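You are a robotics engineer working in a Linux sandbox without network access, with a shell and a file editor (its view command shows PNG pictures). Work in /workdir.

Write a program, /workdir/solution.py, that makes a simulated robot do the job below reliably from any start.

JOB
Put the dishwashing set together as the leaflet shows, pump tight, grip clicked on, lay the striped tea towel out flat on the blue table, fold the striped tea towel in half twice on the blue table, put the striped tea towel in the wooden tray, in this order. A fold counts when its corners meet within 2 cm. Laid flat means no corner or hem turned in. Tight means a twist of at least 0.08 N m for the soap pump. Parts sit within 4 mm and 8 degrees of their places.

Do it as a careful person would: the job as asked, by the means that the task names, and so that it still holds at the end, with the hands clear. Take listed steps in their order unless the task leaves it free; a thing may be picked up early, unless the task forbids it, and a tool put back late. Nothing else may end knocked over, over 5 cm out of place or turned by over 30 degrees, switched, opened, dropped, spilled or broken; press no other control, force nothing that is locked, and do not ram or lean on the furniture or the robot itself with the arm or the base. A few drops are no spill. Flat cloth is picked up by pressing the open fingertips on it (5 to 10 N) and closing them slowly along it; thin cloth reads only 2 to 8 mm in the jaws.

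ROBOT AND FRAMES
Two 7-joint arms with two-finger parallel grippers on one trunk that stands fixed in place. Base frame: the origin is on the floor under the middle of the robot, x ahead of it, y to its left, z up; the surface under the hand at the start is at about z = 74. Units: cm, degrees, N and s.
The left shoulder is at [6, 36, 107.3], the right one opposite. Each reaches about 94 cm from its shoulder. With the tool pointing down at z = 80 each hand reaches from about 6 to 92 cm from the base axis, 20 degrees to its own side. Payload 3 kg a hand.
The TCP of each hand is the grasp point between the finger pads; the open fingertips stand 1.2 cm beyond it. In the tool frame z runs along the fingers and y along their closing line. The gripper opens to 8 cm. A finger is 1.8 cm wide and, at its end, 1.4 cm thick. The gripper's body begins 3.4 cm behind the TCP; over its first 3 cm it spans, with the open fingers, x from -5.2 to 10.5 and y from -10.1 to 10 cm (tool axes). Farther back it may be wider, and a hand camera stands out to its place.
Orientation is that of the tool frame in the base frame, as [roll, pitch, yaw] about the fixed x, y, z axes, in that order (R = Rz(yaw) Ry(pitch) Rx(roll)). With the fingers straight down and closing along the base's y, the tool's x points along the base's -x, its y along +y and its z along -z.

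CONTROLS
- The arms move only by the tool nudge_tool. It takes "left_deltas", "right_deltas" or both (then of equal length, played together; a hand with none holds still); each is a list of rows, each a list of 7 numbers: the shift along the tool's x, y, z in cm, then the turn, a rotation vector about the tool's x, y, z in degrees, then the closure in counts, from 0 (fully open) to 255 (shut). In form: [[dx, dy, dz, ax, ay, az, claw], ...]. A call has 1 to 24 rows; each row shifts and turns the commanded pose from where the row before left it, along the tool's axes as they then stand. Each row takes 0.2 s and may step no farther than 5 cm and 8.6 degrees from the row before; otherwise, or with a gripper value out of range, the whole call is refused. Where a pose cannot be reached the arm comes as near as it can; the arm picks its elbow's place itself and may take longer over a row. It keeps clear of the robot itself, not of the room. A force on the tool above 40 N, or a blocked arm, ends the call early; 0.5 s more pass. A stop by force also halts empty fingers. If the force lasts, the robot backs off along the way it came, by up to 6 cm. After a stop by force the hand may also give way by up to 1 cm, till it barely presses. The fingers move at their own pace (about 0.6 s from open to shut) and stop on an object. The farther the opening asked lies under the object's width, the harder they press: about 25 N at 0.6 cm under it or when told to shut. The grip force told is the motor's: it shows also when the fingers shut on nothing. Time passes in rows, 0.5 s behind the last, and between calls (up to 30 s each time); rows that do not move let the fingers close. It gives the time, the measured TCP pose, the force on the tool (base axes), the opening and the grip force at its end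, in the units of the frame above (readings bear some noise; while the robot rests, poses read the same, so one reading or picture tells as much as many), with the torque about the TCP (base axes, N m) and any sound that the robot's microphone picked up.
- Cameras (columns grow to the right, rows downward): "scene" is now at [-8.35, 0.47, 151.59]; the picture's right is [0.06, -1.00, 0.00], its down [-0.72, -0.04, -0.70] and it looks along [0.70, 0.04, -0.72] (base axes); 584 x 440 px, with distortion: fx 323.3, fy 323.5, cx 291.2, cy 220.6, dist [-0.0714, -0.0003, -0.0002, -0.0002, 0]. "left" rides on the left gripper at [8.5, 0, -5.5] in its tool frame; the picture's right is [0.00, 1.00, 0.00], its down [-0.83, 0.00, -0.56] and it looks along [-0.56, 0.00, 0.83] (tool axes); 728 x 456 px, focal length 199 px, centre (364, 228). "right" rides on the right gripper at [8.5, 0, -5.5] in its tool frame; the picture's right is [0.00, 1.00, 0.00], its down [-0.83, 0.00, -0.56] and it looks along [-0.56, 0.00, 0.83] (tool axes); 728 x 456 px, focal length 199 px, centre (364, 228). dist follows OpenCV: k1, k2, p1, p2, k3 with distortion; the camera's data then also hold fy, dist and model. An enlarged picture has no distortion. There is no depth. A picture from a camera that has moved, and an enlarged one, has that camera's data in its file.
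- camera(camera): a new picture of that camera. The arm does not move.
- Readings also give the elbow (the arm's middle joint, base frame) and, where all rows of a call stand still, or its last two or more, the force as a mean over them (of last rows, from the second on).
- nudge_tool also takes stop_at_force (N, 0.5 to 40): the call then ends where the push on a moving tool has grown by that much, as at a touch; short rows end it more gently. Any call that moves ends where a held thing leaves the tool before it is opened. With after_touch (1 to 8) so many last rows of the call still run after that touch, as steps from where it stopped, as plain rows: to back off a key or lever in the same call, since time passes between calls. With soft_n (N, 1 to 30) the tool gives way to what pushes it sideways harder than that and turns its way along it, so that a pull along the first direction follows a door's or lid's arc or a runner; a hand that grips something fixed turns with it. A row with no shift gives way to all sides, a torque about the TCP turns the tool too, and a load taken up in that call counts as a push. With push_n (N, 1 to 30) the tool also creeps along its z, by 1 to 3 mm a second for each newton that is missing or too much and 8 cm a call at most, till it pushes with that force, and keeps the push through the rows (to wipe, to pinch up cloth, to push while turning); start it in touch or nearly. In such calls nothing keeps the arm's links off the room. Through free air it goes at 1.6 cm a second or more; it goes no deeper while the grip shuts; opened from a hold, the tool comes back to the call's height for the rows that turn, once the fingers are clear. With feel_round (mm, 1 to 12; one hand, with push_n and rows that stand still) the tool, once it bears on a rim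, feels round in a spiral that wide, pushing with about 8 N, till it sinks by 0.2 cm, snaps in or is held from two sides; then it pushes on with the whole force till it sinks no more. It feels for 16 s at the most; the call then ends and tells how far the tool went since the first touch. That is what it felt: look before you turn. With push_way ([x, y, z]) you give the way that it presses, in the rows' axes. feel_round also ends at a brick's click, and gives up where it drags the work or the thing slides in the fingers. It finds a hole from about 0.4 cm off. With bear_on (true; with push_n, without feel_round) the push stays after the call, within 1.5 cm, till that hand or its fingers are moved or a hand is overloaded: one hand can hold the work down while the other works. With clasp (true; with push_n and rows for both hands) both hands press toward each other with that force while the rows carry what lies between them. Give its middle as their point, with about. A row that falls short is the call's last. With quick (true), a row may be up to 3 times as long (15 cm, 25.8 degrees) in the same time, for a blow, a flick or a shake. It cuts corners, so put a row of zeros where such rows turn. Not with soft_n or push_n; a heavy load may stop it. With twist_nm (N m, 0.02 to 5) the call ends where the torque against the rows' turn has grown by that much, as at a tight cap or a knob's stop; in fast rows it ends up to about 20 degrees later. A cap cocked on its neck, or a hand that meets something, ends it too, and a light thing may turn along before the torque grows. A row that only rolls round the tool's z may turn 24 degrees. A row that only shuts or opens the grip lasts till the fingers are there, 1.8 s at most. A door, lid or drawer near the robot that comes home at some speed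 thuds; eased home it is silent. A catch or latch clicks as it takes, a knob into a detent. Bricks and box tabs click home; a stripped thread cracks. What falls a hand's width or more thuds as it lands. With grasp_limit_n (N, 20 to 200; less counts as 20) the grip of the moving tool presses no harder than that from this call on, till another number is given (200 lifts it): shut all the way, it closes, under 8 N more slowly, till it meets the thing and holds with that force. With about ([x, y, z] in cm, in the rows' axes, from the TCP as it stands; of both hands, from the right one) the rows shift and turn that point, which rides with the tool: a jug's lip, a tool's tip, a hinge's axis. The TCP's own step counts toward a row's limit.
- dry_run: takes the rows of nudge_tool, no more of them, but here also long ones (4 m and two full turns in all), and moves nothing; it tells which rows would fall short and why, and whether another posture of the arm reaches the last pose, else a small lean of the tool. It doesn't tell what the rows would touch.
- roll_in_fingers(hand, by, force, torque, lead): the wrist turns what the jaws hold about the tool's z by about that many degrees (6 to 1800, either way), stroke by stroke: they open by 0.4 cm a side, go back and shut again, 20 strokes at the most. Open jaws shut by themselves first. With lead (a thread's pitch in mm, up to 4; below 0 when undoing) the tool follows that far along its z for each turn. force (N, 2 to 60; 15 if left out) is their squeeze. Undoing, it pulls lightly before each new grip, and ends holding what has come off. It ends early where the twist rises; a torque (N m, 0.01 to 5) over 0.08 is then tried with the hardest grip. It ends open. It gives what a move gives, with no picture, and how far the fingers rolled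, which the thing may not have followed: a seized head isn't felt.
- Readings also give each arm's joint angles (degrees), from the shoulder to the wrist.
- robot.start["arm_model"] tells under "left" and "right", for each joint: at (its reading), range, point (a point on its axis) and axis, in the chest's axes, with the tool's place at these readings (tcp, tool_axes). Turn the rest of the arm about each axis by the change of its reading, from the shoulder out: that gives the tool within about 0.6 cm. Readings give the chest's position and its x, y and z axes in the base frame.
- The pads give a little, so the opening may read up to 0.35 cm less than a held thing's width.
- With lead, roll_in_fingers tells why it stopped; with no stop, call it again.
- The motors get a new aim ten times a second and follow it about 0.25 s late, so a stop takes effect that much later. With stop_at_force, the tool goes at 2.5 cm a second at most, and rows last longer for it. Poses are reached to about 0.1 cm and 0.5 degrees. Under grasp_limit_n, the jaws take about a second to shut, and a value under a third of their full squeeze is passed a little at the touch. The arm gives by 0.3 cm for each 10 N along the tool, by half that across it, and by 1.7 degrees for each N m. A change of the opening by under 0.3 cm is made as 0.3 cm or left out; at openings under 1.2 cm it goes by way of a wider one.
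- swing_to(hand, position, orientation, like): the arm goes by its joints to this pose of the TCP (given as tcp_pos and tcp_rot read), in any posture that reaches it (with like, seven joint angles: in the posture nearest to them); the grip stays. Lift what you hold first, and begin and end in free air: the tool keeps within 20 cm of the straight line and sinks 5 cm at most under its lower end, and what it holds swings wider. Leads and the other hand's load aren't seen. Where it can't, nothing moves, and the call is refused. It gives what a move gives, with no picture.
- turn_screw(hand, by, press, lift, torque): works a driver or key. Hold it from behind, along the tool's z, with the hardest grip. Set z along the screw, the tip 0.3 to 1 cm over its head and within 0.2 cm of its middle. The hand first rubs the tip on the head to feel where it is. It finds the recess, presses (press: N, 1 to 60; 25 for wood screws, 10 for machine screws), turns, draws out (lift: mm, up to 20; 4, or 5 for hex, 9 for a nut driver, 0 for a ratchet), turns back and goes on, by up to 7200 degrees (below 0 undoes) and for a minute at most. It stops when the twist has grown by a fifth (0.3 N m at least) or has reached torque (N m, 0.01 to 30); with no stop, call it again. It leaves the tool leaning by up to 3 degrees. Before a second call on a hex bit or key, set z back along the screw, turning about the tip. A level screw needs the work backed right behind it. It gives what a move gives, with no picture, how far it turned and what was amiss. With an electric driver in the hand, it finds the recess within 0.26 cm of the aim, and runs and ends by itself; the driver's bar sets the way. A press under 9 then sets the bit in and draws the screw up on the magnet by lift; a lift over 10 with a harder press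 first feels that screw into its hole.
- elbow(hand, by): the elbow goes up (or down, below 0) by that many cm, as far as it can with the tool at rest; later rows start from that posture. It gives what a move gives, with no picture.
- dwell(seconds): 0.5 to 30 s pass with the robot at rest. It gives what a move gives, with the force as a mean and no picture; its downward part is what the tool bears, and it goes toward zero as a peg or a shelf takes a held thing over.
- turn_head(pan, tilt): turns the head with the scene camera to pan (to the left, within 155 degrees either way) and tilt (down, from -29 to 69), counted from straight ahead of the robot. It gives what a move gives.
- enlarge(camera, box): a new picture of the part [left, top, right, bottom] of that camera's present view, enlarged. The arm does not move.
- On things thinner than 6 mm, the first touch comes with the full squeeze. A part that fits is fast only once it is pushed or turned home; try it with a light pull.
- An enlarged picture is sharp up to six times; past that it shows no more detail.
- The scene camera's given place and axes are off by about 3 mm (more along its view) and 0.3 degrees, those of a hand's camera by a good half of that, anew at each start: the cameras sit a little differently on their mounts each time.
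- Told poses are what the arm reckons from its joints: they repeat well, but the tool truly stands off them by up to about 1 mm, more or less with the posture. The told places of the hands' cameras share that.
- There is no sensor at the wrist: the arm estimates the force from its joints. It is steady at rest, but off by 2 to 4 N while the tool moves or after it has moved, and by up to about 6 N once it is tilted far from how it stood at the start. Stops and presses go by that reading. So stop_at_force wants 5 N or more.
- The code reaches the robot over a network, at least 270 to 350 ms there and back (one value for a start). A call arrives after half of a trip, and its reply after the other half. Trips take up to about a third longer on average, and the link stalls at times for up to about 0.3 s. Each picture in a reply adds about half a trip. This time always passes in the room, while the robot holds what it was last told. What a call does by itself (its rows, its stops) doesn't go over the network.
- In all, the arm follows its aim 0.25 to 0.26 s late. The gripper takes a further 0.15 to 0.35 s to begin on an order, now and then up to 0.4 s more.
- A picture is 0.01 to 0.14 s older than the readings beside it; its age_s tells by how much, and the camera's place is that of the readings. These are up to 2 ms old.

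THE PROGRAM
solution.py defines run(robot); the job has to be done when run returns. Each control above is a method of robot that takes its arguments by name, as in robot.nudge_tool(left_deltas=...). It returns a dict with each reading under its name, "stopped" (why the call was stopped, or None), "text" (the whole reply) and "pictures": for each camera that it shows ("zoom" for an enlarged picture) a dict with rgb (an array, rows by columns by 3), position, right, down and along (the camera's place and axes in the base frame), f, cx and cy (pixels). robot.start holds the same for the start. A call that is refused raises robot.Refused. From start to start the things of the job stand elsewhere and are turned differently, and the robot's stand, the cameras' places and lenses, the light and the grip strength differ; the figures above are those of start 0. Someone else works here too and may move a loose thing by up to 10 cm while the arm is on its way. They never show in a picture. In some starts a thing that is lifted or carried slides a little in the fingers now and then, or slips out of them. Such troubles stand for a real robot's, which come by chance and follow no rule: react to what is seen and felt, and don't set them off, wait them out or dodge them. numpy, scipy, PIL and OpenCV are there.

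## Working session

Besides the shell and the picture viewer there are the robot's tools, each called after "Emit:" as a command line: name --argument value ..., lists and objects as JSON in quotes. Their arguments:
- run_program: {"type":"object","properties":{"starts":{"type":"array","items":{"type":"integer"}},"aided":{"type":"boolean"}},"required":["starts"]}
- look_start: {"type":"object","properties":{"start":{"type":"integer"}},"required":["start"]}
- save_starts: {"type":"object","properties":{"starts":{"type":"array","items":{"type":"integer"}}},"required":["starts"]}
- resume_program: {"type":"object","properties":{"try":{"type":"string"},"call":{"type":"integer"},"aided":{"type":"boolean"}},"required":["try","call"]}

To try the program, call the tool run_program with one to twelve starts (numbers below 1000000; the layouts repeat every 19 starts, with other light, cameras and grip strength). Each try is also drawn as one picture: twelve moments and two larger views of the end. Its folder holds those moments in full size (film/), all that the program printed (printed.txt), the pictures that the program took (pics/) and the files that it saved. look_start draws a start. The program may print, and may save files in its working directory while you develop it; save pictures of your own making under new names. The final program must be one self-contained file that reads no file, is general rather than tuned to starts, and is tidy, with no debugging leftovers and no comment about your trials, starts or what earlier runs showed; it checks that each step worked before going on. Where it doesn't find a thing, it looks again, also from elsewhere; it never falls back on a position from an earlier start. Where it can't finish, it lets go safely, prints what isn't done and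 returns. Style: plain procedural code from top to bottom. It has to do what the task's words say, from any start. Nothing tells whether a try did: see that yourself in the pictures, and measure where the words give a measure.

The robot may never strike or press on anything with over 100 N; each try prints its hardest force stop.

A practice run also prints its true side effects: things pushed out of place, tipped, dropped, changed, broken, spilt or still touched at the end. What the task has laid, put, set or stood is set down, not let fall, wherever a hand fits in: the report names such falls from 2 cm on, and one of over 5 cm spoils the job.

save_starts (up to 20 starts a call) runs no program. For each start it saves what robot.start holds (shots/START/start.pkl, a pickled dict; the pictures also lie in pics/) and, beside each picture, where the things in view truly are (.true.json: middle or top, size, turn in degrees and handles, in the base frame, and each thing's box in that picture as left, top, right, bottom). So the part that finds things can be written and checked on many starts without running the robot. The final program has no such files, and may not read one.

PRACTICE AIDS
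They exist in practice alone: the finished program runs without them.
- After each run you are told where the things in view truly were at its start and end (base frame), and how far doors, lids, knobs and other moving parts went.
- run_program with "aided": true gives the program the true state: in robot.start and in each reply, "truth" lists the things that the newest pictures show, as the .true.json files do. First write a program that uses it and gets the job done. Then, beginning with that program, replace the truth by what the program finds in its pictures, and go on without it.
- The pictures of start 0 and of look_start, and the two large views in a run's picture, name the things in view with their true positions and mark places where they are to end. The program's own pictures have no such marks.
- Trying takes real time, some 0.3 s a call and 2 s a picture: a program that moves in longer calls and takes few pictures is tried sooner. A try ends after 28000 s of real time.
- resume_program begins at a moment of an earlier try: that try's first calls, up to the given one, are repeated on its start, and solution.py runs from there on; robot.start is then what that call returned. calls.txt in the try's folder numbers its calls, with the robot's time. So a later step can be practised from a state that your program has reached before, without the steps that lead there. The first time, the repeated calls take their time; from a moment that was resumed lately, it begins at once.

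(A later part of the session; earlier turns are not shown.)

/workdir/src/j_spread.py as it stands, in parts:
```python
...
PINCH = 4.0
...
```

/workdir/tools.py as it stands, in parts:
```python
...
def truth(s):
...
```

View /workdir/v.png

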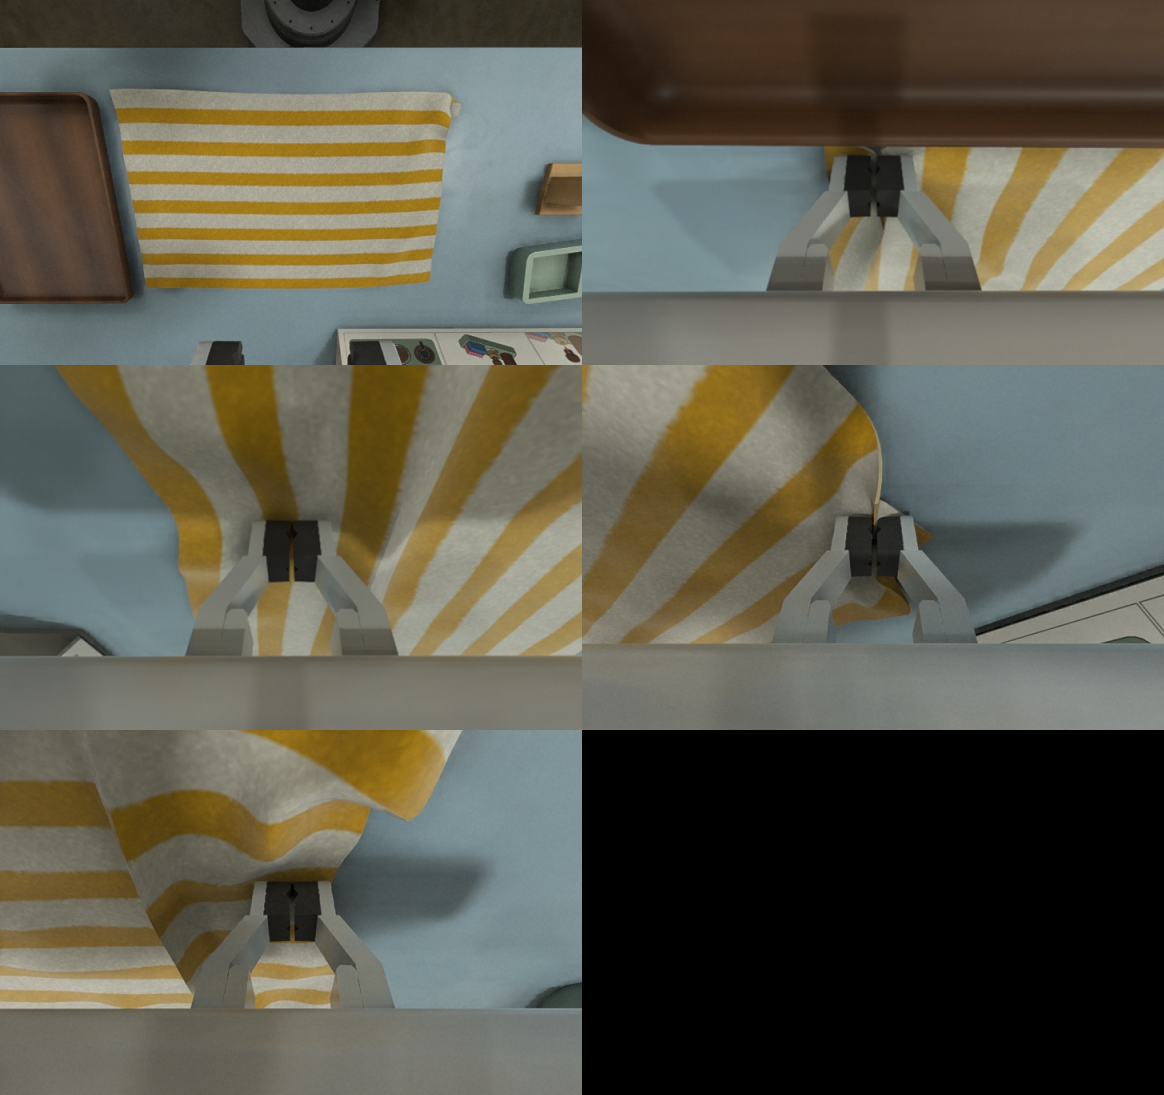

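```bash
cd /workdir
cat src/h_set.py; cat src/b_models.py | sed -n 1,74p | grep -n -i "tray\|leaflet\|stand"; python - <<'E'
from tools import *
for s in range(19):
    T={t['name']:t for t in truth(s)}; t=T['wooden tray']['centre']; f=t[0]-20.1
    L=T.get('leaflet'); print(s,'front %.1f ty %.1f'%(f,t[1]),'stand u%.1f v%.1f'%(T['pump stand']['centre'][0]-f,T['pump stand']['centre'][1]-t[1]) if 'pump stand' in T else '', 'leaflet u%.1f v%.1f yaw %d'%(L['centre'][0]-9.65-f,L['centre'][1]-t[1],L['yaw']) if L else '')
E
```

```text
# ---------------------------------------------------------------- the dishwashing set

# Each part's seat in the organizer's frame; the height of the rim that it has to pass; how far over its seat it is
# let go, where the fingers do not fit in with it or it has yet to be screwed down; and the things under it.
Seat = namedtuple("Seat", "place rim over under")
SEATS = {
    "insert": Seat((SQUARE_WELL, 0, WELL_FLOOR), 3.0, 0.0, ["organizer"]),
    "pink pad": Seat((SQUARE_WELL, 1.7, WELL_FLOOR + 0.4), 5.6, 0.0, ["organizer", "insert"]),
    "blue pad": Seat((SQUARE_WELL, -1.7, WELL_FLOOR + 0.4), 6.4, 0.0, ["organizer", "insert"]),
    "bottle": Seat((BOTTLE_WELL, 0, WELL_FLOOR), 3.0, 0.0, ["organizer"]),
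    "pump": Seat((BOTTLE_WELL, 0, WELL_FLOOR + 8.45), 18.2, 0.7, ["bottle"]),
    "cup": Seat((CUP_WELL, 0, WELL_FLOOR), 3.0, 0.25, ["organizer"]),
    "cake": Seat((CUP_WELL, 0, WELL_FLOOR + 0.4), 3.9, 1.8, ["organizer", "cup"]),
    "brush head": Seat((CUP_WELL, 0, WELL_FLOOR + 1.6), 3.9, 0.0, ["cup", "cake"]),
    "brush grip": Seat((CUP_WELL, 0, WELL_FLOOR + 5.2), 7.2, 0.0, ["brush head"]),
}
TAKEN_BY = {"pump": "bottle", "cake": "cup", "brush head": "cup", "brush grip": "brush head"}
TRIES_ROUND_A_RIM = [radius * turn(z=angle)[:2, 0] for radius in (0.28, 0.55) for angle in (0, 180, 60, 240, 120, 300)]
THREAD_PITCH, THREAD_TURNS = 0.3, 2


def seat_of(name):
    """Where the part belongs: in line with the part that takes it, which has some play in the organizer."""
    seat = world["things"]["organizer"] @ shift(*SEATS[name].place)
    if name in TAKEN_BY:
        seat[:2, 3] = world["things"][TAKEN_BY[name]][:2, 3]
    return seat


def hold_for(name, frame):
    return STANDING_HOLDS[name] if frame[2, 2] > 0.75 else LYING_HOLDS[name]


def plan_seating(name, frame):
    return plan_carry(hold_for(name, frame), frame, raised(seat_of(name), SEATS[name].over), SEATS[name].under)


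def over_seat(name, put):
    """The tool pose nearest to put in which the held part is in line with its seat, where it is let go."""
    seat = raised(seat_of(name), SEATS[name].over)
    yaw = heading((inverse(seat) @ put @ state["held"])[:2, 1]) - 90
    return seat @ turn(z=yaw if state["hold"].yaws is ANY_YAW else 180 * round(yaw / 180)) @ inverse(state["held"])


def organizer_stayed(name):
    """Sees from over the seat whether the organizer, or the bottle in it, has stayed. If not, it is found anew."""
    target = "bottle" if name == "pump" else "organizer"
    frame = world["things"][target]
    view = look("left", middle_of(target), radius_of(target) + 1)
    others = bodies(target, name) + [(MODELS[name], tool("left") @ state["held"])]
    score, frame = judge([view], target, frame, resting_ways(target, frame), others, (0.6, 0.3, 0.1))
    note("target", target, score, frame)
    if score < CONFIRMED:
        look_for("organizer", load(), [name])
    elif score > 1.4 * FOUND:
        set_place(target, frame)
    return score >= CONFIRMED


def press_down(force, rows=3, **options):
    command("nudge_tool", left_deltas=[[0, 0, 0, 0, 0, 0, state["claw"]["left"]]] * rows, push_n=force,
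            push_way=(-tool("left")[2, :3]).tolist(), **options)


def lower_on_seat(name, put):
    """Carries the held part over its seat and lowers it, trying again to the sides if it meets a rim. It is still held then."""
    seat = SEATS[name]
    depth = seat.rim - seat.place[2] - seat.over
    slack = np.clip(depth / 2, 0.4, 0.8)
    carry(raised(over_seat(name, put), depth + 3))
    if not organizer_stayed(name):
        carry(raised(over_seat(name, put), depth + 3))
    if name != "pump":
        allow_for_slide()
    goal = over_seat(name, put)
    move("left", raised(goal, depth + 2.5))
    note("above", name)
    move("left", raised(goal, 0.05), step=0.3, stop_at_force=6)
    for x, y in [] if name == "brush grip" else TRIES_ROUND_A_RIM:
        height = tool("left")[2, 3] - goal[2, 3]
        if height < slack or not holds_part():
            break
        note("feel", name)
        move("left", raised(tool("left"), 0.7), shift(x, y, height + 0.7) @ goal)
        move("left", shift(x, y, 0.05) @ goal, step=0.3, stop_at_force=6)
    note("lowered", name, tool("left")[2, 3] - goal[2, 3])
    if not holds_part():
        raise Setback(f"the {name} slipped in the fingers")
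    if not (click_on() if name == "brush grip" else tool("left")[2, 3] - goal[2, 3] < slack):
        move("left", raised(goal, depth + 3), step=1.0)
        raise Setback(f"the {name} did not go into its place")


def click_on():
    """Presses the held grip on to the brush head till it is heard to snap."""
    for options in (dict(force=15, rows=8), dict(force=22, feel_round=4), dict(force=30, rows=8)):
        if "snap" not in state["heard"]:
            press_down(**options)
    return "snap" in state["heard"]


def seen_on_seat(name):
    """Looks down on the seat. Gives how well the part shows there, upright or leaning, and its frame."""
    seat = seat_of(name) @ turn(z=heading((inverse(seat_of(name)) @ world["things"][name])[:2, 1]) - 90)
    top = max(own_points(["organizer", *world["seated"]])[:, 2].max(), middle_of(name, seat)[2] + 3)
    travel("left", pointing_down([*seat[:2, 3], top + 5], pose_numbers("left", tool("left"))[3]) @ shift(x=-5))
    view = look("left", middle_of(name, seat), radius_of(name) + 2)
    others = bodies(name, "organizer", "cup")
    ways = resting_ways(name, seat) + [[0, 0, 0.2, 0, 0, 0]]
    upright = judge([view], name, seat, ways, others, (0.7, 0.4, 0.2, 0.1))
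    ways += [[0, 0, 0.4, 0, 0, 0], [0, 0, 0, 6, 0, 0], [0, 0, 0, 0, 6, 0]]
    leaning = max((judge([view], name, raised(seat, 1) @ turn(x=x, y=y), ways, others, (1.5, 0.8, 0.4, 0.2))
                   for x, y in ((0, 0), (20, 0), (-20, 0), (0, 20), (0, -20))), key=lambda match: match[0])
    note("verify", name, *upright, upright[1][:3, 3] - seat[:3, 3], leaning[0], np.degrees(np.arccos(leaning[1][2, 2])))
    return leaning if leaning[0] > upright[0] + 0.1 else upright


def half_turn_grasp(spout):
    """The pose, on the pump's collar and clear of the spout, from which the wrist can turn half round."""
    grasps = [pointing_down(world["things"]["pump"][:3, 3] + [0, 0, 1.95], spout + side + skew)
              for side in (0, 180) for skew in (0, -15, 15, -28, 28)]
    return min(grasps, key=lambda grasp: max(abs(wrist_turn("left", grasp) - 90), 40))


def roll(angle, step, **options):
    count = int(np.ceil(abs(angle) / step))
    return command("nudge_tool", left_deltas=[[0, 0, 0, 0, 0, angle / count, state["claw"]["left"]]] * count, **options)


def screw_pump():
    """Turns the pump down, pressing so that the bottle is held by its foot, and on till the spout points to the side."""
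    pump = seen_on_seat("pump")[1]
    spout = heading(pump[:2, 1])
    world["things"]["pump"] = shift(*raised(seat_of("pump"), 0.6)[:3, 3]) @ turn(z=spout - 90)
    least = 360 * THREAD_TURNS + 120
    remaining, turned = least + (spout - least - heading(-seat_of("pump")[:2, 1]) - 8) % 360, 0
    state["claw"]["left"] = claw_for(5.6)
    travel("left", raised(half_turn_grasp(spout), 5.5))
    while turned < 360 * (THREAD_TURNS + 4):
        grasp = half_turn_grasp(spout)
        move("left", raised(grasp, 5.5))
        if move("left", grasp, step=0.5, stop_at_force=10):
            raise Setback("the hand met the pump's spout")
        if not 3.2 < set_fingers("left", 0, grasp_limit_n=60) < 3.9:
            raise Setback("the fingers missed the pump's collar")
        stroke = min(remaining, 180)
        press_down(10)
        roll(stroke, 7.6, push_n=10 if turned + stroke < 360 * THREAD_TURNS - 90 else 20)
        remaining, turned, spout = remaining - stroke, turned + stroke, spout - stroke
        note("turned", turned, fmt(pose_numbers("left", tool("left"))), state["reading"]["left_ft_torque"])
        tight = remaining == 0 and twist_holds()
        remaining = remaining or 352
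        grasp = tool("left")
        set_fingers("left", 5.6)
        move("left", raised(grasp, 5.5))
        down = THREAD_PITCH * max(THREAD_TURNS - turned / 360, 0)
        world["things"]["pump"] = shift(*raised(seat_of("pump"), down)[:3, 3]) @ turn(z=spout - 90)
        if tight:
            return
    raise Setback("the pump did not get tight")


def twist_holds():
    """Takes a fresh grip on the collar and tells whether the pump then stands a good twist."""
    set_fingers("left", 4.4)
    set_fingers("left", 0)
    press_down(25)
    stopped = roll(16, 1.5, push_n=25, twist_nm=0.14)["stopped"]
    note("twist", stopped)
    return "torque" in (stopped or "")


def make_room(name, suits):
    """Moves the loose part that is nearest to the named one, or is that one, to a place that suits."""
    loose = [part for part in SEATS if part not in world["seated"]]
    if not any(move_aside(part, suits) for part in sorted(loose, key=lambda part: np.linalg.norm(middle_of(part) - middle_of(name)))):
        raise Setback(f"the hand has no room to take the {name} to its place")


def seat_part(name):
    """Takes one part to its place, makes it fast and checks it."""
    for _ in range(4):
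        plan = plan_seating(name, world["things"][name])
        if plan:
            break
        make_room(name, lambda part, frame: plan_seating(name, frame) is not None if part == name
                  else np.linalg.norm(middle_of(part, frame) - middle_of(name)) > 16)
    else:
        raise Setback(f"the hand has no room to take the {name} to its place")
    hold = hold_for(name, world["things"][name])
    grip_part(hold, approach(hold, plan[0]))
    state["heard"] = ""
    lower_on_seat(name, plan[1])
    let_go(0.8 if name == "pump" else 0.4)
    if name == "pump":
        screw_pump()
    score, frame = seen_on_seat(name)
    offset = inverse(seat_of(name)) @ frame
    if score < FOUND or np.abs(offset[:2, 3]).max() > 0.6 or offset[2, 3] > 0.8 or offset[2, 2] < 0.97:
        world["things"][name] = frame
        raise Setback(f"the {name} does not sit in its place")
    world["things"][name] = seat_of(name) @ shift(*np.clip(offset[:2, 3], -0.25, 0.25)) @ turn(z=heading(offset[:2, 1]) - 90)
    world["seated"].append(name)
    note("seated", name)


def leaves_room_for_towel(frame):
    return apply(frame, MODELS["organizer"]["points"])[:, 1].min() > spot(0, LEFT + 11)[1]


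def organizer_places():
    """Frames for the organizer that leave room for the towel, the handiest first, each with the loose parts in its way."""
    (front, back), (_, left) = world["table"]
    points = MODELS["organizer"]["points"]
    points = points[points[:, 2] > 2.9][::3]
    trees = {name: cKDTree(own_points([name])[:, :2]) for name in ["stand", "leaflet", *SEATS]}
    rated = []
    for centre in floor_grid((front + 7, back - 7), (left - 24, left - 6), 1.5).reshape(-1, 3):
        for yaw in range(-90, 91, 10):
            place = shift(*centre) @ turn(z=heading(world["things"]["organizer"][:2, 0]) + yaw)
            flat = apply(place, points)[:, :2]
            edge = min(flat[:, 0].min() - front, left - flat[:, 1].max())
            if edge < 2.5 or not leaves_room_for_towel(place):
                continue
            gaps = {name: tree.query(flat)[0].min() for name, tree in trees.items()}
            if min(gaps["stand"], gaps["leaflet"]) > 1.8:
                in_way = [name for name in SEATS if gaps[name] < (4.5 if name == "pump" else 1.5)]
                reach = np.abs(np.linalg.norm(flat - SHOULDERS["left"], axis=1) - 52).max()
                room = np.minimum([edge, *gaps.values()], 6).sum() / 2 + min(gaps["pump"], 9) / 3
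                rated.append((room - 1.5 * len(in_way) - max(reach - 16, 0) - abs(yaw) / 45, place, in_way))
    return [option[1:] for option in sorted(rated, key=lambda option: -option[0])]


def could_be_filled(place):
    """Whether the hand would have room to put each part on its seat, were the organizer at this place."""
    things, enough = world["things"], True
    world["things"] = {"stand": things["stand"], "leaflet": things["leaflet"], "organizer": place}
    for name, seat in SEATS.items():
        hold, frame = STANDING_HOLDS[name], raised(seat_of(name), seat.over)
        enough = enough and any(merit > 0.5 for grasps in grasp_kinds(hold)
                                for merit, _ in roomy([frame @ grasp for grasp in grasps], hold, 0.4, seat.under))
        world["things"][name] = seat_of(name) @ turn(z=180)
    world["things"] = things
    return enough


def out_of_organizers_way(part, frame):
    middle = middle_of(part, frame)
    return middle[1] < spot(0, LEFT + 2)[1] and np.linalg.norm(middle - middle_of("organizer")) > 17


def shift_organizer():
    """Carries the empty organizer, by its partition, to the end of the table. Loose parts in its way are moved first."""
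    for _ in range(8):
        if leaves_room_for_towel(shift(y=2) @ world["things"]["organizer"]):
            return
        takes, stuck = ways_to_take(PARTITION, sum(grasp_kinds(PARTITION), []), world["things"]["organizer"]), set()
        for place, in_way in organizer_places():
            change = place @ inverse(world["things"]["organizer"])
            options = [option for option in takes if stuck.isdisjoint(in_way) and roomy([change @ option[1]], PARTITION, 0.8, in_way)]
            take = first_in_reach(options) if options and could_be_filled(place) else None
            if take is None or first_in_reach([(0, change @ take)]) is None:
                continue
            if not in_way:
                carry_over(PARTITION, take, change @ take)
                break
            if move_aside(in_way[0], out_of_organizers_way):
                break
            stuck.add(in_way[0])
        else:
            make_room("organizer", out_of_organizers_way)
    raise Setback("there is no room for the organizer beside the towel's place")


def persist(step, hold):
    """Does a step with the held kind of part, and after a setback finds that part again and starts over."""
    for _ in range(7):
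        state["hold"] = hold
        try:
            return step()
        except Setback as setback:
            note("SETBACK", setback)
            free_hand()
            if not still_there(state["hold"].part):
                look_for(state["hold"].part)
    raise Setback(f"the {hold.part} could not be put in its place")


def assemble():
    persist(shift_organizer, PARTITION)
    for name in SEATS:
        persist(lambda: seat_part(name), STANDING_HOLDS[name])


20:    "stand": model([box((-3.4, 3.4), (-3.6, 3.6), (0, 0.8), 0.4), box((-3.4, 3.4), (-2.1, 2.1), (7.6, 8.5), 0.4),
23:    "tray": model([solid([(0, 14.5, 11, 1.2), (2.2, 14.5, 11, 1.2)])], spacing=1.0),
24:    "leaflet": model([solid([(0, 0.15, 21, 0.02), (29.7, 0.15, 21, 0.02)], turn(y=27))], spacing=1.0),
49:    "stand": ((-0.4, 0.33, -0.55), (0.45, 0.07, 0.09)),
51:    "tray": ((-0.7, 0.37, -0.44), (0.3, 0.07, 0.09)),
54:# The ways in which each thing stands or lies: a rotation, and the headings that look different.
68:    "stand": [(UPRIGHT, HALF_TURN)],
69:    "tray": [(UPRIGHT, range(0, 180, 6))],
0 front 39.9 ty -32.0 stand u17.2 v76.2 
1 front 34.9 ty -42.0 stand u20.5 v79.0 leaflet u40.4 v63.9 yaw -89
2 front 39.9 ty -42.0 stand u17.6 v76.0 leaflet u39.5 v69.2 yaw -89
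3 front 44.9 ty -42.0 stand u16.0 v79.1 
4 front 39.9 ty -27.0 stand u19.8 v77.4 Traceback (most recent call last):
  File "<stdin>", line 3, in <module>
KeyError: 'wooden tray'
```

```bash
cd /workdir && cat src/g_take.py
```

```text
# ---------------------------------------------------------------- taking and carrying parts (left hand)

ANY_YAW = range(0, 360, 10)
STAND_OFF = 7.0

# A way to hold a part: the heights of the grasp point in its frame, its width there, the tool's yaws and tilts in
# its frame, how far it gives in the fingers, and the grasp point's x.
Hold = namedtuple("Hold", "part heights width yaws tilts gives x", defaults=[0.5, 0.0])
SLIGHT, SLANTED, SIDEWAYS = (0, 15, -15, 30, -30), (-36, -42, -50, -58), (90, -90, 75, -75, 105, -105, 120, -120)
STANDING_HOLDS = {hold.part: hold for hold in [
    Hold("insert", (3.7, 4.6), 0.3, (0, 180), SLIGHT, 0.2),
    Hold("pink pad", (4.0, 4.6, 5.2), 6.4, (90, 270), SLIGHT, 4.0),
    Hold("blue pad", (4.0, 4.6, 5.2), 6.4, (90, 270), SLIGHT, 4.0),
    Hold("bottle", (7.3,), 4.8, ANY_YAW, SLIGHT),
    Hold("pump", (1.95,), 3.6, ANY_YAW, (0,)),
    Hold("cup", (3.1,), 5.2, ANY_YAW, (0, 12, -12)),
    Hold("cake", (1.95,), 4.2, ANY_YAW, (0, 12, -12)),
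    Hold("brush head", (3.3,), 4.0, ANY_YAW, (0, 15, -15)),
    Hold("brush grip", (2.9,), 3.6, ANY_YAW, (0, 15, -15))]}
LYING_HOLDS = {hold.part: hold for hold in [
    Hold("insert", (3.8,), 6.0, (90, 270), (-15, -27, 15, 27)),
    Hold("pink pad", (4.0,), 6.4, (90, 270), SLANTED, 4.0),
    Hold("blue pad", (4.0,), 6.4, (90, 270), SLANTED, 4.0),
    Hold("bottle", (6.3,), 4.8, ANY_YAW, SLANTED),
    Hold("pump", (1.1,), 3.6, ANY_YAW, (-55, -62, -70, -78, 78, 70)),
    Hold("cup", (3.1,), 5.2, ANY_YAW, SLANTED),
    Hold("brush head", (3.1,), 4.0, ANY_YAW, SLANTED),
    Hold("brush grip", (2.7,), 3.6, ANY_YAW, SLANTED)]}
PARTITION = Hold("organizer", (2.6,), 1.4, (90, 270), (0, 12, -12), 0.5, 2.1)

# Further ways to hold the parts, good enough for moving them to where there is more room.
SPARE_HOLDS = [*(hold._replace(tilts=SLIGHT + (45, -45)) for hold in STANDING_HOLDS.values() if hold.part != "pump"),
               *(hold._replace(tilts=SIDEWAYS) for hold in LYING_HOLDS.values()),
               Hold("pump", (-3.0, -4.5, -6.0), 0.46, ANY_YAW, SIDEWAYS + (135, -135), 0.3),
               *(Hold(pad, (4.3, 5.2), 2.5, (0, 180), SLIGHT, 2.0) for pad in ("pink pad", "blue pad"))]


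def gape(hold, margin):
    return min(hold.width + 2 * margin, 8.0)


def own_points(names):
    return np.concatenate([np.zeros((0, 3))] + [apply(world["things"][name], MODELS[name]["points"]) for name in names])


def grasp_kinds(hold):
    """The tool's poses in the part's frame. Those of one kind differ only by a turn that leaves the part alike."""
    return [[pointing_down([hold.x, 0, height], yaw, tilt) for yaw in hold.yaws] for tilt in hold.tilts for height in hold.heights]


def spares_spout(hold, grasp):
    points = MODELS["pump"]["points"]
    return hold.part != "pump" or clearance(grasp, finger_boxes(hold.width, gape(hold, 0.8)), points[points[:, 2] > 3]) > 0.25


def roomy(poses, hold, margin, touched):
    """The tool poses that leave room round the hand, best first, each (merit, pose). The fingers may meet the touched things."""
    fingers = finger_boxes(hold.width, gape(hold, margin))
    points, own, rated = obstacles(hold.part, *touched), own_points(touched), []
    for pose in poses:
        twist = abs(wrist_turn("left", pose))
        stretch = min(arm_stretch("left", pose), arm_stretch("left", pose @ shift(z=-STAND_OFF)))
        if twist < 140 and stretch > 22.5 and pose[2, 2] < -0.15:
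            room = room_at(pose, fingers, points, own)
            if room > 0.25:
                rated.append((min(room, 1.3) - twist / 400 - 2 * abs(pose[2, 1]) - pose[2, 2] / 2 - max(27 - stretch, 0) / 6, pose))
    return sorted(rated, key=lambda option: -option[0])


def ways_to_take(hold, grasps, frame):
    return roomy([frame @ grasp for grasp in grasps if spares_spout(hold, grasp)], hold, 0.8, [])


def first_in_reach(rated):
    """The best of the rated poses that the arm can get to, or None."""
    for _, pose in rated[:8]:
        above = pose @ shift(z=-STAND_OFF)
        if within_reach("left", [raised(above, max(tool("left")[2, 3] - above[2, 3], 0)), above, pose]):
            return pose
    return None


def plan_carry(hold, frame, seat, under):
    """The tool poses for taking the part at the frame and for putting it on the seat, or None."""
    options = []
    for rank, grasps in enumerate(grasp_kinds(hold)):
        takes = ways_to_take(hold, grasps, frame)
        puts = takes and roomy([seat @ grasp for grasp in grasps], hold, 0.4, under)
        if puts:
            options.append((takes[0][0] + puts[0][0] - 0.1 * rank, takes, puts))
            if options[-1][0] > 2.8:
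                break
    for merit, takes, puts in sorted(options, key=lambda option: -option[0]):
        take, put = first_in_reach(takes), first_in_reach(puts)
        if take is not None and put is not None:
            note("plan", hold.part, merit, take, put)
            return take, put
    return None


def still_there(name):
    """Looks at a thing from where the left hand is, and notes its place exactly if it is about where it was."""
    view = look("left", middle_of(name), radius_of(name) + 1.5)
    frame = world["things"][name]
    score, frame = judge([view], name, frame, resting_ways(name, frame), bodies(name), (1.0, 0.5, 0.2, 0.1))
    note("recheck", name, score, frame)
    if score > CONFIRMED:
        set_place(name, frame)
    return score > CONFIRMED


def approach(hold, take):
    """Brings the open hand before the part. Gives the pose for taking it, as seen from there."""
    grasp = inverse(world["things"][hold.part]) @ take
    state["hold"], state["claw"]["left"] = hold, claw_for(gape(hold, 0.8))
    for _ in range(3):
        travel("left", take @ shift(z=-STAND_OFF))
        if not still_there(hold.part):
            break
        planned, take = take, world["things"][hold.part] @ grasp
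        if np.linalg.norm(planned[:3, 3] - take[:3, 3]) < 0.6:
            return take
        if not roomy([take], hold, 0.8, []):
            break
    raise Setback(f"the {hold.part} is not where it was")


def holds_something(hand):
    return opening(hand) > 0.1 and state["reading"][hand + "_gripper_force"] > 4


def holds_part():
    return holds_something("left") and -state["hold"].gives < opening("left") - state["hold"].width < 0.3


def grip_part(hold, take):
    """Goes in from the stand-off and shuts the fingers. Notes the part's frame in the tool's."""
    move("left", take @ shift(z=-STAND_OFF + 1))
    move("left", take, step=0.5, stop_at_force=10)
    if np.linalg.norm(tool("left")[:3, 3] - take[:3, 3]) > 0.45:
        move("left", tool("left") @ shift(z=-STAND_OFF))
        raise Setback(f"the hand did not get to the {hold.part}")
    frame = world["things"][hold.part]
    held = inverse(tool("left")) @ frame
    state.update(taken_at=take, held=shift(y=-apply(held @ inverse(frame), take[:3, 3])[1]) @ held)
    if hold.gives > 1:
        set_fingers("left", max(hold.width - hold.gives, 0), grasp_limit_n=20)
        command("dwell", seconds=2)
    else:
        set_fingers("left", 0, grasp_limit_n=40)
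    note("grip", hold.part)
    if not holds_part():
        let_go(0.8)
        raise Setback(f"the fingers did not get hold of the {hold.part}")


def allow_for_slide():
    """Looks whether the held part has slid down in the fingers."""
    name, frame = state["hold"].part, tool("left") @ state["held"]
    view = look("left", middle_of(name, frame), radius_of(name) + 2)
    matches = [judge([view], name, raised(frame, -slide), [[0, 0, 0.2, 0, 0, 0]], [], (0.5, 0.2)) for slide in np.arange(0, 2.1, 0.4)]
    score, seen = max(matches, key=lambda match: match[0])
    note("held", name, matches[0][0], score, seen[2, 3] - frame[2, 3])
    if score > max(matches[0][0] + 0.1, FOUND):
        state["held"] = inverse(tool("left")) @ seen


def let_go(margin=0.4):
    start = tool("left")
    world["things"][state["hold"].part] = start @ state["held"]
    set_fingers("left", gape(state["hold"], margin))
    move("left", start @ shift(z=-2), step=1.0)
    move("left", start @ shift(z=-STAND_OFF))


def load():
    """The box round the held part, with some room below for a slide."""
    points = apply(state["held"], MODELS[state["hold"].part]["points"])
    points = np.concatenate([points, points - 0.6 * tool("left")[2, :3]])
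    return [(points.min(0), points.max(0))]


def carry(goal):
    """Lifts the held part and takes it over everything to the tool pose."""
    name = state["hold"].part
    if move("left", raised(tool("left"), 1.5), step=0.75) or not holds_part():
        raise Setback(f"the {name} slipped in the fingers")
    travel("left", goal, load(), [name])
    if not holds_part():
        raise Setback(f"the {name} slipped in the fingers")


def put_down(pose, height):
    """Lowers the held part from that height over the tool pose till it bears on something, and lets go."""
    if np.linalg.norm(tool("left")[:2, 3] - pose[:2, 3]) > 1.5:
        travel("left", raised(pose, height), [(low - height / 2, high + height / 2) for low, high in load()], [state["hold"].part])
    move("left", raised(pose, 0.1), step=0.4, stop_at_force=5)
    let_go(0.8)


def free_hand():
    """After a setback: puts back what the fingers still hold or have caught, and notes about where the part is."""
    if state["claw"]["left"] <= claw_for(gape(state["hold"], 0.3)):
        return
    command("dwell", seconds=1.5)
    name, place = state["hold"].part, state["taken_at"] @ state["held"]
    if holds_something("left"):
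        put_down(state["taken_at"], 2 if holds_part() else 2 * radius_of(name))
    else:
        place[:2, 3] = tool("left")[:2, 3]
        set_fingers("left", gape(state["hold"], 0.8))
    world["things"][name] = place


def free_spots(name):
    """Places on the table within reach of the left hand, some way apart, the roomiest first."""
    (front, _), (_, left) = world["table"]
    grid = floor_grid((front + 7, front + 46), (left - 85, left - 8), 2.0).reshape(-1, 3)
    room = cKDTree(obstacles()[:, :2]).query(grid[:, :2])[0]
    reach = np.linalg.norm(grid[:, :2] - SHOULDERS["left"], axis=1)
    spots = []
    for index in np.argsort(np.maximum(np.abs(reach - 50) - 10, 0) / 3 - np.minimum(room, 14)):
        if room[index] > radius_of(name) + 1 and reach[index] < 76 and all(np.linalg.norm(grid[index] - other) > 3.5 for other in spots):
            spots.append(grid[index])
    return spots[:16]


def carry_over(hold, take, put):
    """Takes a part from one place on the table to another, and sees how it has come to stand."""
    note("aside", hold.part, hold.width, fmt(pose_numbers("left", take), 0), fmt(pose_numbers("left", put), 0))
    grip_part(hold, approach(hold, take))
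    carry(raised(put, 2.5))
    put_down(put, 2.5)
    look_for(hold.part)


def move_aside(name, suits):
    """Takes a part as it lies and lays it down where there is room, turned so that its new frame suits. Gives whether it could."""
    frame = world["things"][name]
    for hold in [hold for hold in SPARE_HOLDS if hold.part == name]:
        take = first_in_reach(ways_to_take(hold, sum(grasp_kinds(hold), []), frame))
        for place in [] if take is None else free_spots(name):
            for yaw in sorted(range(-180, 180, 30), key=abs):
                change = shift(*place[:2]) @ turn(z=yaw) @ shift(*-middle_of(name)[:2])
                puts = roomy([change @ take], hold, 0.8, [])
                if puts and suits(name, change @ frame) and first_in_reach(puts) is not None:
                    carry_over(hold, take, change @ take)
                    return True
    return False
```

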